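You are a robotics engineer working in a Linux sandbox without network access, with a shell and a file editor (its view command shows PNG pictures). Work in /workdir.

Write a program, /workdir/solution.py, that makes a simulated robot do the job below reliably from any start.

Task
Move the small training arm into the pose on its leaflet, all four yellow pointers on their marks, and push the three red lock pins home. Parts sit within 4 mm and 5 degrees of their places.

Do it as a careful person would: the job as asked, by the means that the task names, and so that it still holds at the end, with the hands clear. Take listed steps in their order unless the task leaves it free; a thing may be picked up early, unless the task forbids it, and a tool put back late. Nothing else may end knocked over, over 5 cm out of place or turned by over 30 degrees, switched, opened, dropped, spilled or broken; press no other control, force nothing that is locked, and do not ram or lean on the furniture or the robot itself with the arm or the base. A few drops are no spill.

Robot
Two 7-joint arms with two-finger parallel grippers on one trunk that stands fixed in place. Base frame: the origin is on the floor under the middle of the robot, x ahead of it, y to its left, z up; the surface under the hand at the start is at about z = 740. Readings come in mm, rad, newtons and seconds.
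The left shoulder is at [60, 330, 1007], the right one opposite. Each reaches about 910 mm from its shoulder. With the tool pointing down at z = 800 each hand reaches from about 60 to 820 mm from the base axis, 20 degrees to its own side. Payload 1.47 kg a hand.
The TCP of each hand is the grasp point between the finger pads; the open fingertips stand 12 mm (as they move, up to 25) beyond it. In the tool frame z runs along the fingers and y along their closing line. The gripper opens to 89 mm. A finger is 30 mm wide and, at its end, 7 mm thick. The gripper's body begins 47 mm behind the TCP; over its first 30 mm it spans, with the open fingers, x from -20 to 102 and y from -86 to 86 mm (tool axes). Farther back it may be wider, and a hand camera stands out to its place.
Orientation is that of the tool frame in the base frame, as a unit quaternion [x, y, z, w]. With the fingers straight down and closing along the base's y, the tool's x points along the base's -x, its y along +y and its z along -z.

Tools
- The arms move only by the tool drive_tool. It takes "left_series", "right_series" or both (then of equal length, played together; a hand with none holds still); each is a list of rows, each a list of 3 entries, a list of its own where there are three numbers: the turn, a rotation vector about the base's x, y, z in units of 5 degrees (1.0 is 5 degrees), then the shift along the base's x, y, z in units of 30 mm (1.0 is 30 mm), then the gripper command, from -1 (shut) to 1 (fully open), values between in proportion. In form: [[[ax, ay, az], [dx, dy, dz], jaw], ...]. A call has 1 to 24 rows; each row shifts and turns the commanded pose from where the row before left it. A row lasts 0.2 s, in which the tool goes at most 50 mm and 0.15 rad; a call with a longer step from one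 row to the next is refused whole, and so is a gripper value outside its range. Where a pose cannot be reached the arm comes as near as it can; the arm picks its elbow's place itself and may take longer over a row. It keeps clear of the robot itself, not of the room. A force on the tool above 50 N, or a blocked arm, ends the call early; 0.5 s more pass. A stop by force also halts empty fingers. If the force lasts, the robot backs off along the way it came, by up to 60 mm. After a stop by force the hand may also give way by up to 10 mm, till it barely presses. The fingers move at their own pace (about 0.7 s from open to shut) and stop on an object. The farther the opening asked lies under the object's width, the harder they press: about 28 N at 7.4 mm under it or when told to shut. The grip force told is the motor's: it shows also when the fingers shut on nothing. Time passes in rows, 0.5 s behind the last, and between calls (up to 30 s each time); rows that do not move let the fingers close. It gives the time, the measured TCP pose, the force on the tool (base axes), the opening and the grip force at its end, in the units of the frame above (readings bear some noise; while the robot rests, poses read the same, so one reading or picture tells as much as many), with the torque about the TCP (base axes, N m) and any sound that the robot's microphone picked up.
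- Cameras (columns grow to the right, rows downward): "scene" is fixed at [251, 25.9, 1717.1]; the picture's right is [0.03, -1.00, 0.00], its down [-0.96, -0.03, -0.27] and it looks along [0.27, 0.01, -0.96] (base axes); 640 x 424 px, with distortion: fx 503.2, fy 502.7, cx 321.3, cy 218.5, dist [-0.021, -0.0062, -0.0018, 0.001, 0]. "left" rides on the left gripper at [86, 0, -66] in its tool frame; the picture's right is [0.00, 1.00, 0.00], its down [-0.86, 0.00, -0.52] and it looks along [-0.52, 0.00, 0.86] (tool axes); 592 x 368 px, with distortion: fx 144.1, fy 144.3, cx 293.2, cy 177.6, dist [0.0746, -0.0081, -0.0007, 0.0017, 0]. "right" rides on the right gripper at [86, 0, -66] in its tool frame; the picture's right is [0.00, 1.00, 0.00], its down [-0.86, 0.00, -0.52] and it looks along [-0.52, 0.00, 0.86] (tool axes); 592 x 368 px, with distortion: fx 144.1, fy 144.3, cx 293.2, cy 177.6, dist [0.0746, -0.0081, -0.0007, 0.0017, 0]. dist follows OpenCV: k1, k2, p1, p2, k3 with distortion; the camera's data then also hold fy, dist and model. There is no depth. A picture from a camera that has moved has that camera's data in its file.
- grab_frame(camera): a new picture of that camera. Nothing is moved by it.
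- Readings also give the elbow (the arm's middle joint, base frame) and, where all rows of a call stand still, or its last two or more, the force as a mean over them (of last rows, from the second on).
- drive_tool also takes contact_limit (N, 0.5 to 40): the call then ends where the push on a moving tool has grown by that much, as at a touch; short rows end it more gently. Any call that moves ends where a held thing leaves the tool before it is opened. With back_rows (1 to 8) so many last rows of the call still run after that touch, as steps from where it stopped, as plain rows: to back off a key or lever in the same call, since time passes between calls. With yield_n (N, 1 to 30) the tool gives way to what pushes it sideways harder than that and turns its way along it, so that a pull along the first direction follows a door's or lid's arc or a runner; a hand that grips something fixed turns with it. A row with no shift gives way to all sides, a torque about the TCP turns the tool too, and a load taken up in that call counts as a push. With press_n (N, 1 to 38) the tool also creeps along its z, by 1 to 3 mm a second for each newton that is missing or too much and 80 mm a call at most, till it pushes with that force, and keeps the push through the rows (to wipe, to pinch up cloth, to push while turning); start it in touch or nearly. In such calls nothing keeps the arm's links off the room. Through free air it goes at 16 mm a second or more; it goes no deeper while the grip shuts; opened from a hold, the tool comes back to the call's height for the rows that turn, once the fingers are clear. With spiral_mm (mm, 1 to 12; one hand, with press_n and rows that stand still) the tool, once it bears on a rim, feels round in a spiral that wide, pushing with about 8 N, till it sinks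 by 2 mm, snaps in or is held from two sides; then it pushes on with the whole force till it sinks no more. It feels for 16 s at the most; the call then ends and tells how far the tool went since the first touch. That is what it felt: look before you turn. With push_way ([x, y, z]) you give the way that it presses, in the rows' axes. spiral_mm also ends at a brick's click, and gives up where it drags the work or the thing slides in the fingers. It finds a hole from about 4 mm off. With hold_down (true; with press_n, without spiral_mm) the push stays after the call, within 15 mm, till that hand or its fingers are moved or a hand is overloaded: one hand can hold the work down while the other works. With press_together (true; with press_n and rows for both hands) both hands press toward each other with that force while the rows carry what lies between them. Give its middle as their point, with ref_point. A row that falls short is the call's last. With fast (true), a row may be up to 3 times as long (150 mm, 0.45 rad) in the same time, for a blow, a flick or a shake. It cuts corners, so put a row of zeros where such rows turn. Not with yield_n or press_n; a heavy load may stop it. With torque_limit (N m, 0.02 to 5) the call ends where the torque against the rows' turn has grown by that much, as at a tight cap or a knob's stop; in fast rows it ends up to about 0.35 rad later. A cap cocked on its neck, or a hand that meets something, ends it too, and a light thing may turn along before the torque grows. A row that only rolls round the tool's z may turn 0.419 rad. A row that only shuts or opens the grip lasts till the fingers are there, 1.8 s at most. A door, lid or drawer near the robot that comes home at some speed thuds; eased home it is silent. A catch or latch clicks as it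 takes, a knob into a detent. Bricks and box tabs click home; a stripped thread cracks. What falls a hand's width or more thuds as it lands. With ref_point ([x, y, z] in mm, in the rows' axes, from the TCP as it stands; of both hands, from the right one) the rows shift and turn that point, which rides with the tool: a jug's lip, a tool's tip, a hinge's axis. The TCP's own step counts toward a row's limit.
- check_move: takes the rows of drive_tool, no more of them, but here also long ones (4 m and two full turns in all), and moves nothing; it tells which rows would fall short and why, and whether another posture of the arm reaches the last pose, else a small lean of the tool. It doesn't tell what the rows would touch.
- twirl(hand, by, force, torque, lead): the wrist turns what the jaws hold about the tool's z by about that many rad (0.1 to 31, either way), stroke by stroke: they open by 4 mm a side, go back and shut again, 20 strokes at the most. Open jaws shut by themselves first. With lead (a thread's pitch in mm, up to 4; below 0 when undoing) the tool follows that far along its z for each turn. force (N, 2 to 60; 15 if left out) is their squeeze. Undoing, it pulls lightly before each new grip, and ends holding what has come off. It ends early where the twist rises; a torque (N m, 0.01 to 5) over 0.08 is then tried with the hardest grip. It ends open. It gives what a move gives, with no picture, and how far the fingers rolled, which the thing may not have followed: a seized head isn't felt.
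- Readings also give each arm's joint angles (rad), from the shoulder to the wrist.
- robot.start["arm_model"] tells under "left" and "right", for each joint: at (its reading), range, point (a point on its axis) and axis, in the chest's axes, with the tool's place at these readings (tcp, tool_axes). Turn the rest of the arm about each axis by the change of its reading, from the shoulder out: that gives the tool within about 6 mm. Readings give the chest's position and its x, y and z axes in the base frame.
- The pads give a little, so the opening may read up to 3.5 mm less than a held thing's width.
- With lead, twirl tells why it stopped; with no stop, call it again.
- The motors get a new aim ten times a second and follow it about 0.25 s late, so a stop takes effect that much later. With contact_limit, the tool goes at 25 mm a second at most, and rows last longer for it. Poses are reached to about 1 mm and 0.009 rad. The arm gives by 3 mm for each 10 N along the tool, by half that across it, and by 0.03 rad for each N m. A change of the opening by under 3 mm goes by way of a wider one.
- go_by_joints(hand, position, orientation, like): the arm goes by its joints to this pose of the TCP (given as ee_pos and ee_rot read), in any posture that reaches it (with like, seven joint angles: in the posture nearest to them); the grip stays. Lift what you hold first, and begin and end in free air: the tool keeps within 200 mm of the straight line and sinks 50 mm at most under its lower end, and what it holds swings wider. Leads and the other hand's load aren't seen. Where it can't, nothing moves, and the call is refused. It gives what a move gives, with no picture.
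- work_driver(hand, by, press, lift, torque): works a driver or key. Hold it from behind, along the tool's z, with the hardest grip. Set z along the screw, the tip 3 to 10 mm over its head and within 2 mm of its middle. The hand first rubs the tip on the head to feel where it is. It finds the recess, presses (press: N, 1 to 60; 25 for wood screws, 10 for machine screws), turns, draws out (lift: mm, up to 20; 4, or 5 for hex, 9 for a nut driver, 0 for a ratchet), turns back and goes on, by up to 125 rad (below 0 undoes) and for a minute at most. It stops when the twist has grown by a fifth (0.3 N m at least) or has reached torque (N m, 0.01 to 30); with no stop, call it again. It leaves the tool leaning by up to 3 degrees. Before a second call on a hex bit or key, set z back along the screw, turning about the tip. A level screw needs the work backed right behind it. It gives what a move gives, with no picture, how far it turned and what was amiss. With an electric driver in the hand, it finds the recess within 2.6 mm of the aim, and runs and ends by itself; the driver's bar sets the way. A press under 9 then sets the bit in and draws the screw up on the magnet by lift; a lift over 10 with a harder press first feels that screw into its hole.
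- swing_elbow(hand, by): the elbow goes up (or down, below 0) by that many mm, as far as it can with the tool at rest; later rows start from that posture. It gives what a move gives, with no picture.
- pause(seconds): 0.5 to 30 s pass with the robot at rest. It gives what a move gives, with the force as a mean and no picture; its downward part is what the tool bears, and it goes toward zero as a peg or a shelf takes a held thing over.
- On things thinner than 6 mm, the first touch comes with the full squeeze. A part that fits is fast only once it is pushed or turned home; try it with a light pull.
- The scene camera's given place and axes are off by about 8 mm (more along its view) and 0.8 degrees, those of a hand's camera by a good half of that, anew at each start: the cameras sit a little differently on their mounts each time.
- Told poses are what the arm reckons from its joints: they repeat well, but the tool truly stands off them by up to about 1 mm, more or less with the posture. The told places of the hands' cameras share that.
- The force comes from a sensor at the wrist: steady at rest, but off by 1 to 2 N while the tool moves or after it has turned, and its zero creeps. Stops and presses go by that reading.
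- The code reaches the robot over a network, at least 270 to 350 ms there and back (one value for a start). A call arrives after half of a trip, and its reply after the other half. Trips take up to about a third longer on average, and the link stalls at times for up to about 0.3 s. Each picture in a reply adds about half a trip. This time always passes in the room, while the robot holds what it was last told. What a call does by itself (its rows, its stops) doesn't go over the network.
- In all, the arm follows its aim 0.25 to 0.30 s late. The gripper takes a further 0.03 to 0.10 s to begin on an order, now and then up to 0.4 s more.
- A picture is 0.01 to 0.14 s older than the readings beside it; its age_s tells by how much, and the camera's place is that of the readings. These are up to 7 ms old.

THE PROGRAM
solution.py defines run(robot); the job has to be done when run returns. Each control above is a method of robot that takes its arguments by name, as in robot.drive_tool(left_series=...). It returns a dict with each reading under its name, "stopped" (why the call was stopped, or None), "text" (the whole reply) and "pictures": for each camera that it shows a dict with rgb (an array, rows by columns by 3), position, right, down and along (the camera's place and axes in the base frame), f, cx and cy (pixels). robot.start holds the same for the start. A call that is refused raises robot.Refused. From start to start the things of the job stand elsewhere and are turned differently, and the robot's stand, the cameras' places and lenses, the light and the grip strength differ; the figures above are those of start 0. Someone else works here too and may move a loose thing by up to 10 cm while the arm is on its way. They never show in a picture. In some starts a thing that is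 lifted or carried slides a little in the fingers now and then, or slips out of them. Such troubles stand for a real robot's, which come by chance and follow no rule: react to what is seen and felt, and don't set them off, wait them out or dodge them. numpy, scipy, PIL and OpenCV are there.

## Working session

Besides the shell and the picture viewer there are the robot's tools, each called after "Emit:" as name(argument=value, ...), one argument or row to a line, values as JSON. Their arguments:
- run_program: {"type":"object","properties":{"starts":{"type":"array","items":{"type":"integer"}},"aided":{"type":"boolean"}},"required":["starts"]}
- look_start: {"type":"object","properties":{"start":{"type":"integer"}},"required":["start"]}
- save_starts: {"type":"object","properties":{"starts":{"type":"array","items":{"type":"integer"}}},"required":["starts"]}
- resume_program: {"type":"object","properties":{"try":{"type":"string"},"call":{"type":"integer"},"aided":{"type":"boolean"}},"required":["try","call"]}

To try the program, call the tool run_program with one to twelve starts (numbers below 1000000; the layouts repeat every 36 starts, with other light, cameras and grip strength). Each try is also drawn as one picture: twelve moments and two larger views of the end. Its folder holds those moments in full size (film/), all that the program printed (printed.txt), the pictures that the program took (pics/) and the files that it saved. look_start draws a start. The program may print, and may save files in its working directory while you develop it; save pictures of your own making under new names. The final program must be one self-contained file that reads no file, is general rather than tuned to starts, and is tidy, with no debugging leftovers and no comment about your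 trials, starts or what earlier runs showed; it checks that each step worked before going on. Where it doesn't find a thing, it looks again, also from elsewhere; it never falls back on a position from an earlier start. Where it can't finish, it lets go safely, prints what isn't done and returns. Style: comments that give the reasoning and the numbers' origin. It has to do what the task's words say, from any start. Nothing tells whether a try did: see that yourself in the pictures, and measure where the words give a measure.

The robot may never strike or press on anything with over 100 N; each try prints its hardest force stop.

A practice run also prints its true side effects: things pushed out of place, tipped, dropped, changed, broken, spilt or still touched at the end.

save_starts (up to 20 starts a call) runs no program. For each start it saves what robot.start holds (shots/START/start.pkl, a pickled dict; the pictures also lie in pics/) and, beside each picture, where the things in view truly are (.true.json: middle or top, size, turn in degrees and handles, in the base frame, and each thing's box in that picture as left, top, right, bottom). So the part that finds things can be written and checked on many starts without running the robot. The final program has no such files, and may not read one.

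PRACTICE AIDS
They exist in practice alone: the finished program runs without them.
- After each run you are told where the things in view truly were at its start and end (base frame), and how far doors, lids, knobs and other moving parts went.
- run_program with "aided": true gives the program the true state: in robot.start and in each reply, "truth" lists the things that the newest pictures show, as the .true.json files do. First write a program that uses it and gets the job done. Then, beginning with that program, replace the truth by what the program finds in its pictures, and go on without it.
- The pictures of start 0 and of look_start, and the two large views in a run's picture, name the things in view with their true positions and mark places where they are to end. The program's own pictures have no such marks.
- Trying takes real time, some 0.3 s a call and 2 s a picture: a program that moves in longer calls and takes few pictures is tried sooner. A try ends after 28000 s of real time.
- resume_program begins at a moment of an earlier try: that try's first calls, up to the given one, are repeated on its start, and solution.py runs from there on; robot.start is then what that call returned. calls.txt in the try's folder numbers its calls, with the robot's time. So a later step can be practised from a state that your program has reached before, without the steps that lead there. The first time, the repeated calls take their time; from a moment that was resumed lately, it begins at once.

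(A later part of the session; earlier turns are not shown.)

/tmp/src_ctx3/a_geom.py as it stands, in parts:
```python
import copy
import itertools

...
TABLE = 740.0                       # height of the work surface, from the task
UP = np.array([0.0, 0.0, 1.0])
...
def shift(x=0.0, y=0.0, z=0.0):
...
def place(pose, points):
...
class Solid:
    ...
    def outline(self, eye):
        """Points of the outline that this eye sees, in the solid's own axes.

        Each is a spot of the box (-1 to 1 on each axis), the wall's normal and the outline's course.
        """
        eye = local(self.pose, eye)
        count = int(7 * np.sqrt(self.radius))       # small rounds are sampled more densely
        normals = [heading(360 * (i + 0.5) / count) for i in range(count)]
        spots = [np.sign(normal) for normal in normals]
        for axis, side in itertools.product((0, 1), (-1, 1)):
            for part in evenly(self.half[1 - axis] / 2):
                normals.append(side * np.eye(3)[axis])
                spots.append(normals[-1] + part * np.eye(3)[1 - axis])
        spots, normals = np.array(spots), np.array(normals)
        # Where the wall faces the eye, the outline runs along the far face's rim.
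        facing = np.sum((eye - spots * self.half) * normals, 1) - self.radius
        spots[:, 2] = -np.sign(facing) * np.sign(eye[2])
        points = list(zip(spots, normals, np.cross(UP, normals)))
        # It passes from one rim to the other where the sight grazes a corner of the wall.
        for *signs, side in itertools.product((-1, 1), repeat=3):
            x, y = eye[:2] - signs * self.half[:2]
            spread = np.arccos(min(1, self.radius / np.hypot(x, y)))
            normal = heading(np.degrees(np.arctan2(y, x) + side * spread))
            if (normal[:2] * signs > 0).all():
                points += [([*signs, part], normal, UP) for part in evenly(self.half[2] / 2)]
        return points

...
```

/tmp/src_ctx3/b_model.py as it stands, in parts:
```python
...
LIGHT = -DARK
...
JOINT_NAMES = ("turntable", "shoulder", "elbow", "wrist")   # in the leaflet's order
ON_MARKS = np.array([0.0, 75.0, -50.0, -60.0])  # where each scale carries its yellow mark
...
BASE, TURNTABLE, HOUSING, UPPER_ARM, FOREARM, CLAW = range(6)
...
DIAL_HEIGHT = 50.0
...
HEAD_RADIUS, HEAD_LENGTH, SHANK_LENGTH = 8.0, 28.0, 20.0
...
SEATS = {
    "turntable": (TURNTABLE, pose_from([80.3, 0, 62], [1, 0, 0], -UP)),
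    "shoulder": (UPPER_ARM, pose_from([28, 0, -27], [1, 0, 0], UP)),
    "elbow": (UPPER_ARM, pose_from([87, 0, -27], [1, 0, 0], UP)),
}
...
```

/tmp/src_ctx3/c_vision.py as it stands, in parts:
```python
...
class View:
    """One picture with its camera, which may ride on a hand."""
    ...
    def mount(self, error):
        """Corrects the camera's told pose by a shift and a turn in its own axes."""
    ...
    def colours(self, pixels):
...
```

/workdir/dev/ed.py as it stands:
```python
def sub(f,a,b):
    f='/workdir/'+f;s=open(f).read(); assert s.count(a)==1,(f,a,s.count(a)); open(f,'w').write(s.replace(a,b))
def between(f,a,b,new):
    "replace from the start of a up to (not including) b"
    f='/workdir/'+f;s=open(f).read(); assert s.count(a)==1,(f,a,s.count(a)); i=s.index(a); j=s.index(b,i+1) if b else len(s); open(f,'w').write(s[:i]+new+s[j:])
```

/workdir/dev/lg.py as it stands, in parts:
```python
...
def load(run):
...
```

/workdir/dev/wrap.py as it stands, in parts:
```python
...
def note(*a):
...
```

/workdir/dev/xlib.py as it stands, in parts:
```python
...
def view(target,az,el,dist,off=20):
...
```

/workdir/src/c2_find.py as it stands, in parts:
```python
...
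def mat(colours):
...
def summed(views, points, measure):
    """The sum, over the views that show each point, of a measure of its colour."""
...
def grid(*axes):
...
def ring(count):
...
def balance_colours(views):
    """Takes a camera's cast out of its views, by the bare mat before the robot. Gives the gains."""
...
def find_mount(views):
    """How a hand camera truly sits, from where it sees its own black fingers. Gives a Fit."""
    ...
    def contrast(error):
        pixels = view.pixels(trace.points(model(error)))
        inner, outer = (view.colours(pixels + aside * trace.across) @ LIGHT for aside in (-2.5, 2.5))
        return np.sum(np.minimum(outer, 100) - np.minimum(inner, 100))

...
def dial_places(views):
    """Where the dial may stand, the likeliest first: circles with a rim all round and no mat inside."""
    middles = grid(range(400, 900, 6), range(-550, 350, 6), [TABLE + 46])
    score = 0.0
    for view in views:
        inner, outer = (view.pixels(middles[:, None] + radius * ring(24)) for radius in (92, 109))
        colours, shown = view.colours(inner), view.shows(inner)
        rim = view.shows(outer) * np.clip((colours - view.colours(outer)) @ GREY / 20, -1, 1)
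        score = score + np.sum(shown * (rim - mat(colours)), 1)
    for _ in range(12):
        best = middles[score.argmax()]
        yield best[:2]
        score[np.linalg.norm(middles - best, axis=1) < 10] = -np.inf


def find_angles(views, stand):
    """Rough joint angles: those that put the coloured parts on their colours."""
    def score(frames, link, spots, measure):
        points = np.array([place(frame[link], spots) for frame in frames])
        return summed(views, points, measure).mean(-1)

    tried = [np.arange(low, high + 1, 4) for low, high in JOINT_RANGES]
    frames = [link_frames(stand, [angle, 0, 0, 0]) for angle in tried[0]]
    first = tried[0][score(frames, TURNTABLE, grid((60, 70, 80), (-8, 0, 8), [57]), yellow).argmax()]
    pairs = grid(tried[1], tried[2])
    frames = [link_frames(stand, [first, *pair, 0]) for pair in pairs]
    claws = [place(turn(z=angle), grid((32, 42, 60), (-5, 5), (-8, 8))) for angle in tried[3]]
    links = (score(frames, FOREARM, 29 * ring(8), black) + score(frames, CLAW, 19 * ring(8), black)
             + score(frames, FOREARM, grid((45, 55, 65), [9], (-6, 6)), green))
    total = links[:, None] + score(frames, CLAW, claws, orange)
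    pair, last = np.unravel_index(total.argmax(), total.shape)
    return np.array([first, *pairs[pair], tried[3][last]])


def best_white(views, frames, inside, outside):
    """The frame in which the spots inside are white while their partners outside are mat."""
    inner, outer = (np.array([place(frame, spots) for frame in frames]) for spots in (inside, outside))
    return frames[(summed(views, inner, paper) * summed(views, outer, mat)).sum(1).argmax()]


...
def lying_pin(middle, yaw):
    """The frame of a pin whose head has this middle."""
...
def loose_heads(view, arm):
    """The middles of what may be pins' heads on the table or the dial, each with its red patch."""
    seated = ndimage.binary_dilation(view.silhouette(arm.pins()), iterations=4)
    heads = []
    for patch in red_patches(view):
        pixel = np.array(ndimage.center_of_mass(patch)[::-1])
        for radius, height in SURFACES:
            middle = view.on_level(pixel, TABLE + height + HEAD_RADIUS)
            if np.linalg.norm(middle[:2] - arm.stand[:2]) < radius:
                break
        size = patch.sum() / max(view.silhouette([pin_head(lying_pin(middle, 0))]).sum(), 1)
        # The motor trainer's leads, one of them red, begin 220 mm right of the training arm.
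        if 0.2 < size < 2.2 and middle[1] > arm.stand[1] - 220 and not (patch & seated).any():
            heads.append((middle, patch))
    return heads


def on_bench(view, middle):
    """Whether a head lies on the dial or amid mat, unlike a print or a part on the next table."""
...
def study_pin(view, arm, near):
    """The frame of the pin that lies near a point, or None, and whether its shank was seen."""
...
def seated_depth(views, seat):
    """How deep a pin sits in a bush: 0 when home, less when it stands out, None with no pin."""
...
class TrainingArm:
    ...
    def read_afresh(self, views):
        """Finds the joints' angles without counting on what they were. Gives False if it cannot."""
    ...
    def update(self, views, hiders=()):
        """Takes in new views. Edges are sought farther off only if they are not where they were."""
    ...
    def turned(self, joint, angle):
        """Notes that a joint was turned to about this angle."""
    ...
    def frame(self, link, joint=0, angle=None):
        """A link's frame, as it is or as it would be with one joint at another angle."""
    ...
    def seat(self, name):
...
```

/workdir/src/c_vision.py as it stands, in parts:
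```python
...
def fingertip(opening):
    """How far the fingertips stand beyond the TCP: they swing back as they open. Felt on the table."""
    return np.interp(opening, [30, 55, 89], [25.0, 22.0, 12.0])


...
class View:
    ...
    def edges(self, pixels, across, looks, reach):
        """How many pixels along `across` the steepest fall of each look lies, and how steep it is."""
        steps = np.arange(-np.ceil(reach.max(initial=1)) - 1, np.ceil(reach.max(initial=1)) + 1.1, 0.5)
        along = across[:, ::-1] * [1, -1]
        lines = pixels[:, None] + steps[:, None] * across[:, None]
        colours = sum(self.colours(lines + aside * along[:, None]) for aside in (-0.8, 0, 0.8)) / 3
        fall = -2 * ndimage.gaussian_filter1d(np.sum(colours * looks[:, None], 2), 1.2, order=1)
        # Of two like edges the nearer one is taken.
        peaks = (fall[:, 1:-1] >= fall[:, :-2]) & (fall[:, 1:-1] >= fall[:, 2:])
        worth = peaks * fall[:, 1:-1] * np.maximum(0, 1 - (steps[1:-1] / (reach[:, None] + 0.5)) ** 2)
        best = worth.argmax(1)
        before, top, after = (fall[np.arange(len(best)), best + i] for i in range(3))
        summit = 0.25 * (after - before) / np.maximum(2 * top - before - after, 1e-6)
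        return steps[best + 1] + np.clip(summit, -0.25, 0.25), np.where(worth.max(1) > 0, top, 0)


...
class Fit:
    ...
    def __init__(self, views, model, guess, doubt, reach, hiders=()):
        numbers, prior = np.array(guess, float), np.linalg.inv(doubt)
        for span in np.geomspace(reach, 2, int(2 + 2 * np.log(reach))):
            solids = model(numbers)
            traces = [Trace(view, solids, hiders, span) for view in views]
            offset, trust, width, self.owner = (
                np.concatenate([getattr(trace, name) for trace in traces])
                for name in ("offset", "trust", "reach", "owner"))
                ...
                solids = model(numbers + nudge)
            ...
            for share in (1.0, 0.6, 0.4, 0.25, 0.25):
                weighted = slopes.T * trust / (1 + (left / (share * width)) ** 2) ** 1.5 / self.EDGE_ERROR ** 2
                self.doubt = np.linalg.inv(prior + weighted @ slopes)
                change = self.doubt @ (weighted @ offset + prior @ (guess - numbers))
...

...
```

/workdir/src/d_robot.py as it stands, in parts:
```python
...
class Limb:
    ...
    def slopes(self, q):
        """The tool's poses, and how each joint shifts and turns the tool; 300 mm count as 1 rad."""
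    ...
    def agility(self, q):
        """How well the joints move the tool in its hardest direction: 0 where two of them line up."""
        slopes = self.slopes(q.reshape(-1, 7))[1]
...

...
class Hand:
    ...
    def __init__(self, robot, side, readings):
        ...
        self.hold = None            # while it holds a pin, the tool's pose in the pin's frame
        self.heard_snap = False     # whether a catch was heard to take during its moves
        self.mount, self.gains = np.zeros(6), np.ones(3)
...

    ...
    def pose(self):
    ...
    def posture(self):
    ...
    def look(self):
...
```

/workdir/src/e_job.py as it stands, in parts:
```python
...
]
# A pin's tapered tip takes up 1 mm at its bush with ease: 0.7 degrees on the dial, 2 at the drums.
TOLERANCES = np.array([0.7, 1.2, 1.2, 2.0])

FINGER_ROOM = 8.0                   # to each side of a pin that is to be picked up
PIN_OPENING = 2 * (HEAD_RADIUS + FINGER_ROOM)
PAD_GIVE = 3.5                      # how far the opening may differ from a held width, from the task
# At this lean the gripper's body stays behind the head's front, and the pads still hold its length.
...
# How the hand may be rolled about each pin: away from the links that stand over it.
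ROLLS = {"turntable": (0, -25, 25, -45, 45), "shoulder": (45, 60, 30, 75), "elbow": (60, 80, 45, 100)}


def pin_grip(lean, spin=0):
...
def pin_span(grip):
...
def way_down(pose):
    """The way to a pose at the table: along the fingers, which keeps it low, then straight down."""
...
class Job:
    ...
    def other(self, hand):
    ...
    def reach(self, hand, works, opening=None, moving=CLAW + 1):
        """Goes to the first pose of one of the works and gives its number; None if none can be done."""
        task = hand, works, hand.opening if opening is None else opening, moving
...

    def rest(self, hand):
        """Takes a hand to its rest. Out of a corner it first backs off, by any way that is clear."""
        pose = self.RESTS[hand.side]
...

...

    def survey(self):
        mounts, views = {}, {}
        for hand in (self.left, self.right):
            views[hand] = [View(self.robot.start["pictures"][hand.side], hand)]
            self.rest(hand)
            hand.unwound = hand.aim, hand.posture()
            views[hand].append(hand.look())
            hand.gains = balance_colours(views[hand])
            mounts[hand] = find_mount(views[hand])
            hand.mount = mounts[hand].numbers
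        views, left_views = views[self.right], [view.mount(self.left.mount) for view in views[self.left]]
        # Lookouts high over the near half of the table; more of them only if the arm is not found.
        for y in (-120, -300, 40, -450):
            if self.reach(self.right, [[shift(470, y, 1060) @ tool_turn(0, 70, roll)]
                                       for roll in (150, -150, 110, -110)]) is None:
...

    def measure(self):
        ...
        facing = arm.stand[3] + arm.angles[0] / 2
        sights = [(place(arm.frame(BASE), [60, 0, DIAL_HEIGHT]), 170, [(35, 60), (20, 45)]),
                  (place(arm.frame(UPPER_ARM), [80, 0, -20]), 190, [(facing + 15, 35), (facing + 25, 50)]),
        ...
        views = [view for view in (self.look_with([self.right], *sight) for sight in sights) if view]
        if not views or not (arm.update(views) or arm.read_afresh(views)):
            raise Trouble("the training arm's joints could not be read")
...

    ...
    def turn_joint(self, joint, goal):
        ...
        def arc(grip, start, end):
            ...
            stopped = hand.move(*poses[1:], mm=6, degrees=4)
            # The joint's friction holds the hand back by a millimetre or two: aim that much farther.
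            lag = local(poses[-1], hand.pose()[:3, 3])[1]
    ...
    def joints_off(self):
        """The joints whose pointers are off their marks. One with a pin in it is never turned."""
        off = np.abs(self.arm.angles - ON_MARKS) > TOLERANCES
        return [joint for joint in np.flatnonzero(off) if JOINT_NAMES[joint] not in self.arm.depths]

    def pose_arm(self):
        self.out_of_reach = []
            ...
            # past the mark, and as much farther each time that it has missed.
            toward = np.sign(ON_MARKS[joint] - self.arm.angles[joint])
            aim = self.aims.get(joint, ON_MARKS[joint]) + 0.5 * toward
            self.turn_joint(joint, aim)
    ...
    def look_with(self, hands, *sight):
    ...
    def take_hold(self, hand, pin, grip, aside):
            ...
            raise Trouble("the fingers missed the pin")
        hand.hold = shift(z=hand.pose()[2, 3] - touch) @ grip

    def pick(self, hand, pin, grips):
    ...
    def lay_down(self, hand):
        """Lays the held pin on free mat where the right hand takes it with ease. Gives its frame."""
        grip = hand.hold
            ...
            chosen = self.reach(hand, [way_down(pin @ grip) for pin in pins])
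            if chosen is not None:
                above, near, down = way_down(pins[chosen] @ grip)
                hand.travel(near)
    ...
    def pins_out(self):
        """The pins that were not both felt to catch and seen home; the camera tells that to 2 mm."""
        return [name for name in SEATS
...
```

```bash
cd /workdir/dev && python - <<'E'
from ed import *
f='src/a_geom.py'
sub(f,'import copy\n','''"""Poses the small training arm on its four yellow marks and locks it with its three red pins.

The hand cameras do all the seeing: from close by they tell far more than the scene camera. A model
of the training arm is fitted to the edges in their pictures, which gives its place and its joints'
angles. The right hand grips each link and carries it along its arc. Then each pin is picked up,
guided into its bush and pushed until its catch snaps. Every step begins with a fresh look, so that
whatever was missed, moved or lost is noticed and done again.
"""

import copy
''')
sub(f,'''Each is a spot of the box (-1 to 1 on each axis), the wall's normal and the outline's course.''','''Each is a spot of the box (-1 to 1 on each axis), the wall's normal and the line's course.''')
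f='src/c_vision.py'
sub(f,'''    """How far the fingertips stand beyond the TCP: they swing back as they open. Felt on the table."""''','''    """How far the fingertips stand beyond the TCP: from the task's 25 mm they swing back to 12."""''')
sub(f,'''        """How many pixels along `across` the steepest fall of each look lies, and how steep it is."""
        steps = np.arange(-np.ceil(reach.max(initial=1)) - 1, np.ceil(reach.max(initial=1)) + 1.1, 0.5)
''','''        """How many pixels along `across` each look falls most steeply, and how steeply."""
        farthest = np.ceil(reach.max(initial=1)) + 1
        steps = np.arange(-farthest, farthest + 0.1, 0.5)
''')
sub(f,'''        worth = peaks * fall[:, 1:-1] * np.maximum(0, 1 - (steps[1:-1] / (reach[:, None] + 0.5)) ** 2)
''','''        nearness = np.maximum(0, 1 - (steps[1:-1] / (reach[:, None] + 0.5)) ** 2)
        worth = peaks * fall[:, 1:-1] * nearness
''')
sub(f,'''                weighted = slopes.T * trust / (1 + (left / (share * width)) ** 2) ** 1.5 / self.EDGE_ERROR ** 2
''','''                weights = trust / (1 + (left / (share * width)) ** 2) ** 1.5
                weighted = slopes.T * weights / self.EDGE_ERROR ** 2
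''')
f='src/c2_find.py'
sub(f,'''        inner, outer = (view.colours(pixels + aside * trace.across) @ LIGHT for aside in (-2.5, 2.5))''','''        inner, outer = (view.colours(pixels + by * trace.across) @ LIGHT for by in (-2.5, 2.5))''')
sub(f,'''"""Where the dial may stand, the likeliest first: circles with a rim all round and no mat inside."""''','''"""Where the dial may stand, the likeliest first: circles with a full rim and no mat inside."""''')
sub(f,'''    first = tried[0][score(frames, TURNTABLE, grid((60, 70, 80), (-8, 0, 8), [57]), yellow).argmax()]
''','''    pointer = grid((60, 70, 80), (-8, 0, 8), [57])
    first = tried[0][score(frames, TURNTABLE, pointer, yellow).argmax()]
''')
sub(f,'''    inner, outer = (np.array([place(frame, spots) for frame in frames]) for spots in (inside, outside))
''','''    inner, outer = (np.array([place(frame, spots) for frame in frames])
                    for spots in (inside, outside))
''')
sub(f,'''        # The motor trainer's leads, one of them red, begin 220 mm right of the training arm.
        if 0.2 < size < 2.2 and middle[1] > arm.stand[1] - 220 and not (patch & seated).any():
''','''        # The motor trainer has a red lead, which lies in the far right corner of the bench.
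        at_leads = middle[0] > arm.stand[0] - 240 and middle[1] < arm.stand[1] - 240
        if 0.2 < size < 2.2 and not at_leads and not (patch & seated).any():
''')
f='src/d_robot.py'
sub(f,'''"""How well the joints move the tool in its hardest direction: 0 where two of them line up."""''','''"""How well the joints move the tool in its hardest direction: 0 where two line up."""''')
sub(f,'''        self.heard_snap = False     #''','''        self.taken_from = None      # and that pin's frame where it lay
        self.heard_snap = False     #''')
f='src/e_job.py'
sub(f,'''# A pin's tapered tip takes up 1 mm at its bush with ease: 0.7 degrees on the dial, 2 at the drums.
TOLERANCES = np.array([0.7, 1.2, 1.2, 2.0])
''','''# The three joints that bear weight sink by a tenth of a degree a minute, so they are set high.
SETTINGS = ON_MARKS + [0.0, 0.4, 0.3, 0.4]
# A pin's tapered tip takes up 1 mm at its bush with ease: 0.7 degrees on the dial, 2 at the drums.
# The marks themselves reach 2 degrees to each side on the dial and 4 on the drums.
TOLERANCES = np.array([0.7, 1.4, 1.4, 1.6])
''')
sub(f,'''PAD_GIVE = 3.5                      # how far the opening may differ from a held width, from the task''','''PAD_GIVE = 3.5                      # how far the opening may be off a held width, from the task''')
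sub(f,'''ROLLS = {"turntable": (0, -25, 25, -45, 45), "shoulder": (45, 60, 30, 75), "elbow": (60, 80, 45, 100)}''','''ROLLS = {"turntable": (0, -25, 25, -45, 45),
         "shoulder": (45, 60, 30, 75),
         "elbow": (60, 80, 45, 100)}''')
sub(f,'''"""Goes to the first pose of one of the works and gives its number; None if none can be done."""''','''"""Goes to the first pose of one of the works. Gives its number, or None if none is open."""''')
sub(f,'''"""Takes a hand to its rest. Out of a corner it first backs off, by any way that is clear."""''','''"""Takes a hand to its rest. Out of a corner it first backs off by any clear way."""''')
between(f,'    def survey(self):','        # Lookouts high','''    def survey(self):
        """Trues up both hand cameras, then finds the training arm and what stands round it."""
        mounts, seen = {}, {}
        for hand in (self.left, self.right):
            seen[hand] = [View(self.robot.start["pictures"][hand.side], hand)]
            self.rest(hand)
            hand.unwound = hand.aim, hand.posture()
            seen[hand].append(hand.look())
            hand.gains = hand.gains * balance_colours(seen[hand])
            mounts[hand] = find_mount(seen[hand])
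            hand.mount = mounts[hand].numbers
        views = seen[self.right]
        left_views = [view.mount(self.left.mount) for view in seen[self.left]]
''')
between(f,'        sights = [(place(arm.frame(BASE)','        if not views or not','''        sights = [(BASE, [60, 0, DIAL_HEIGHT], 170, [(35, 60), (20, 45)]),
                  (UPPER_ARM, [80, 0, -20], 190, [(facing + 15, 35), (facing + 25, 50)]),
                  (CLAW, [0, 0, -12], 170, [(facing + 25, 30), (facing + 40, 40)])]
        views = [self.look_with([self.right], place(arm.frame(link), spot), distance, directions)
                 for link, spot, distance, directions in sights]
        views = [view for view in views if view]
''')
sub(f,'''        """The joints whose pointers are off their marks. One with a pin in it is never turned."""
        off = np.abs(self.arm.angles - ON_MARKS) > TOLERANCES
        return [joint for joint in np.flatnonzero(off) if JOINT_NAMES[joint] not in self.arm.depths]
''','''        """The joints whose pointers are off their marks. One with a pin in it is never turned."""
        off = np.abs(self.arm.angles - SETTINGS) > TOLERANCES
        locked = self.caught.union(self.arm.depths)
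        return [joint for joint in np.flatnonzero(off) if JOINT_NAMES[joint] not in locked]
''')
sub(f,'''            toward = np.sign(ON_MARKS[joint] - self.arm.angles[joint])
            aim = self.aims.get(joint, ON_MARKS[joint]) + 0.5 * toward''','''            toward = np.sign(SETTINGS[joint] - self.arm.angles[joint])
            aim = self.aims.get(joint, SETTINGS[joint]) + 0.5 * toward''')
sub(f,'''            # The joint's friction holds the hand back by a millimetre or two: aim that much farther.''','''            # The joint's friction holds the hand back by a mm or two: aim that much farther.''')
sub(f,'''        hand.hold = shift(z=hand.pose()[2, 3] - touch) @ grip
''','''        hand.hold, hand.taken_from = shift(z=hand.pose()[2, 3] - touch) @ grip, pin
''')
between(f,'        """Lays the held pin on free mat','            if chosen is not None:\n                above','''        """Lays the held pin on free mat, in easy reach of the right hand. Gives its frame."""
        grip = hand.hold
        opening = pin_span(grip) + 2 * FINGER_ROOM
        spots = grid((450, 390, 510), (-60, 10, -130, 80, -200, 150), [TABLE])
        around = spots[:, None] + np.vstack([radius * ring(24) for radius in (8, 20, 32, 44, 56)])
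        views = [*self.overview, self.other(hand).look()]
        free = (summed(views, around, mat) > 0.5).mean(1) > 0.98
        places = [[lying_pin(spot + HEAD_RADIUS * UP, yaw) for yaw in (90, 50, 120, 0, -60)]
                  for spot in spots[free]]
        for pins in [*places, [hand.taken_from]]:   # failing all of those, back where it lay
            chosen = self.reach(hand, [way_down(pin @ grip) for pin in pins])
''')
sub(f,'''"""The pins that were not both felt to catch and seen home; the camera tells that to 2 mm."""''','''"""The pins not both felt to catch and seen home, which the camera tells to about 2 mm."""''')
E
cd .. && cat > build.sh <<'E'
#!/bin/sh
cd /workdir; cat src/a_geom.py src/b_model.py src/c_vision.py src/c2_find.py src/d_robot.py src/e_job.py > solution.py
if [ "$1" = final ]; then sed -i '/^ *note(/d' solution.py; else cat dev/wrap.py >> solution.py; fi
python -m py_compile solution.py
E
./build.sh final; awk 'length>100 {print FILENAME":"FNR": "$0}' solution.py; wc -l solution.py; ./build.sh
cd dev; cat > fz.py <<'E'
"crash and false-find check: every red find in every logged view against the truth"
from rp import *
import warnings; warnings.simplefilter('error')
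rng=np.random.default_rng(0);n=0
for run in sys.argv[1:]:
    V,arm=views(run);arm.doubt=np.diag([1,1,.8,.5,.8,.8,1,2,.5,.5,1,.3,.3,.3])**2
    P=[t['centre'] for v in V.values() for t in v.truth or [] if t['name']=='lock pin']
    for i,v in V.items():
        for m,patch in loose_heads(v,arm):
            n+=1
            if on_bench(v,m) and np.linalg.norm(P-m,axis=1).min()>30 and np.linalg.norm(m[:2]-arm.stand[:2])>110:
                seated=[t for t in v.truth if t['name']=='lock pin' and t['centre'][2]>760]
                pin,plain=study_pin(v,arm,m)
                if not seated or m[1]<arm.stand[1]-220: print(run,i,'false',(m-[*arm.stand[:2],740]).round(),patch.sum(),pin is not None,plain)
        if rng.random()<.15:
            a=copy.deepcopy(arm);a.update([v]) or a.read_afresh([v]);[seated_depth([v],a.seat(s)) for s in SEATS]
print(n)
E
export OMP_NUM_THREADS=1; (python fz.py 24.36 24.73 24.110 24.147 > /tmp/o1.txt 2>&1 & python fz.py 24.184 24.221 24.258 24.295 > /tmp/o2.txt 2>&1; wait); tail -n 15 /tmp/o1.txt /tmp/o2.txt
```

```text
solution.py:1606:         return ([f"the {JOINT_NAMES[joint]}'s pointer is off its mark" for joint in self.joints_off()]
1625 solution.py
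==> /tmp/o1.txt <==
Traceback (most recent call last):
  File "/workdir/dev/rp.py", line 17, in views
    rows=[l for l in open(glob.glob(f'/workdir/runs/{runglob(run)}')[0]+'/notes.txt') if ' refine ' in l and 'True' in l]
ResourceWarning: unclosed file <_io.TextIOWrapper name='/workdir/runs/024_start110/notes.txt' mode='r' encoding='UTF-8'>
Exception ignored in: <_io.FileIO name='/workdir/runs/024_start147/log.pkl' mode='rb' closefd=True>
Traceback (most recent call last):
  File "/workdir/dev/lg.py", line 6, in load
    return pickle.load(open(glob.glob(f'/workdir/runs/{runglob(run)}')[0]+'/log.pkl','rb'))
ResourceWarning: unclosed file <_io.BufferedReader name='/workdir/runs/024_start147/log.pkl'>
Exception ignored in: <_io.FileIO name='/workdir/runs/024_start147/notes.txt' mode='rb' closefd=True>
Traceback (most recent call last):
  File "/workdir/dev/rp.py", line 17, in views
    rows=[l for l in open(glob.glob(f'/workdir/runs/{runglob(run)}')[0]+'/notes.txt') if ' refine ' in l and 'True' in l]
ResourceWarning: unclosed file <_io.TextIOWrapper name='/workdir/runs/024_start147/notes.txt' mode='r' encoding='UTF-8'>
597

==> /tmp/o2.txt <==
    rows=[l for l in open(glob.glob(f'/workdir/runs/{runglob(run)}')[0]+'/notes.txt') if ' refine ' in l and 'True' in l]
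ResourceWarning: unclosed file <_io.TextIOWrapper name='/workdir/runs/024_start258/notes.txt' mode='r' encoding='UTF-8'>
Exception ignored in: <_io.FileIO name='/workdir/runs/024_start295/log.pkl' mode='rb' closefd=True>
Traceback (most recent call last):
  File "/workdir/dev/lg.py", line 6, in load
    return pickle.load(open(glob.glob(f'/workdir/runs/{runglob(run)}')[0]+'/log.pkl','rb'))
ResourceWarning: unclosed file <_io.BufferedReader name='/workdir/runs/024_start295/log.pkl'>
Exception ignored in: <_io.FileIO name='/workdir/runs/024_start295/notes.txt' mode='rb' closefd=True>
Traceback (most recent call last):
  File "/workdir/dev/rp.py", line 17, in views
    rows=[l for l in open(glob.glob(f'/workdir/runs/{runglob(run)}')[0]+'/notes.txt') if ' refine ' in l and 'True' in l]
ResourceWarning: unclosed file <_io.TextIOWrapper name='/workdir/runs/024_start295/notes.txt' mode='r' encoding='UTF-8'>
24.184 58 false [ 38. 869.   8.] 259 True False
24.184 109 false [ 20. 947.   8.] 23 False False
621
```

```bash
cd /workdir/dev && grep -h "false\|Error" /tmp/o1.txt /tmp/o2.txt | head -30; python - <<'E'
from ed import *
sub('src/e_job.py','''        return ([f"the {JOINT_NAMES[joint]}'s pointer is off its mark" for joint in self.joints_off()]''','''        return ([f"the {JOINT_NAMES[joint]} is off its mark" for joint in self.joints_off()]''')
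E
```

```text
24.184 58 false [ 38. 869.   8.] 259 True False
24.184 109 false [ 20. 947.   8.] 23 False False
```

```bash
cd /workdir/dev && export OMP_NUM_THREADS=1 && cat > t35.py <<'E'
from rp import *
for d in sorted(glob.glob('/workdir/runs/0*/log.pkl')):
    if int(d[14:17])<15: continue
    N=open(d[:-7]+'notes.txt').read().split('\n')
    idx=[int(l.split()[1]) for l in N if 'pick TROUBLE the pin is no longer' in l]
    if not idx: continue
    st,L=pickle.load(open(d,'rb'));ax=[t['centre'] for t in st.get('truth',[]) if 'turntable' in t['name']]
    ax=np.array(ax[0])*[1,1,0]+[0,0,740]
    def pins(a,b): return {tuple((np.array(t['centre'])-ax)[:2].astype(int).tolist()) for n,k,x in L[max(a,0):b] if n=='grab_frame' for t in x.get('truth',[]) if t['name']=='lock pin' and t['centre'][2]<752}
    for i in idx:
        A,B=pins(i-16,i-5),pins(i,i+12)
        print(d[14:26],i,A-B,'->',B-A)
E
python t35.py
```

```text
016_start5/l 24 {(-11, 184)} -> {(22, 257)}
017_start11/ 206 {(134, 387)} -> {(83, 428)}
017_start19/ 187 {(-124, 230)} -> {(-164, 71)}
017_start21/ 95 {(-179, 62)} -> {(-153, 140)}
017_start4/l 90 set() -> set()
017_start4/l 169 {(32, 340)} -> {(-228, 166)}
018_start7/l 22 {(-28, 323)} -> {(51, 285)}
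019_start22/ 123 set() -> {(-187, 59)}
020_start13/ 22 {(4, 200)} -> {(-76, 147)}
021_start14/ 193 set() -> {(-232, 115)}
021_start14/ 209 {(-232, 115)} -> {(-191, 195)}
021_start16/ 27 {(6, 350)} -> {(34, 263)}
021_start23/ 152 {(-120, 408)} -> {(-178, 408)}
023_start15/ 184 set() -> {(-186, 66)}
023_start17/ 201 {(-224, 114)} -> {(-244, 211)}
024_start110 25 {(-56, 177)} -> {(24, 159)}
024_start147 22 {(-93, 168)} -> {(-153, 154)}
024_start147 39 set() -> set()
024_start184 46 {(9, 424)} -> {(-45, 418)}
```

```bash
cd /workdir/dev && python - <<'E'
from ed import *
sub('src/c2_find.py','''        # The motor trainer has a red lead, which lies in the far right corner of the bench.
        at_leads = middle[0] > arm.stand[0] - 240 and middle[1] < arm.stand[1] - 240
        if 0.2 < size < 2.2 and not at_leads and not (patch & seated).any():
''','''        # Other red things are the motor trainer's lead, at the right, and kits beyond the mat's left.
        ahead, left = middle[:2] - arm.stand[:2]
        foreign = (ahead > -240 and left < -240) or left > 520
        if 0.2 < size < 2.2 and not foreign and not (patch & seated).any():
'''.replace("Other red things are the motor trainer's lead, at the right, and kits beyond the mat's left.","The motor trainer's lead at the right is red too, and so are kits left of the mat."))
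E
cd .. && ./build.sh
```

```text
(no output)
```

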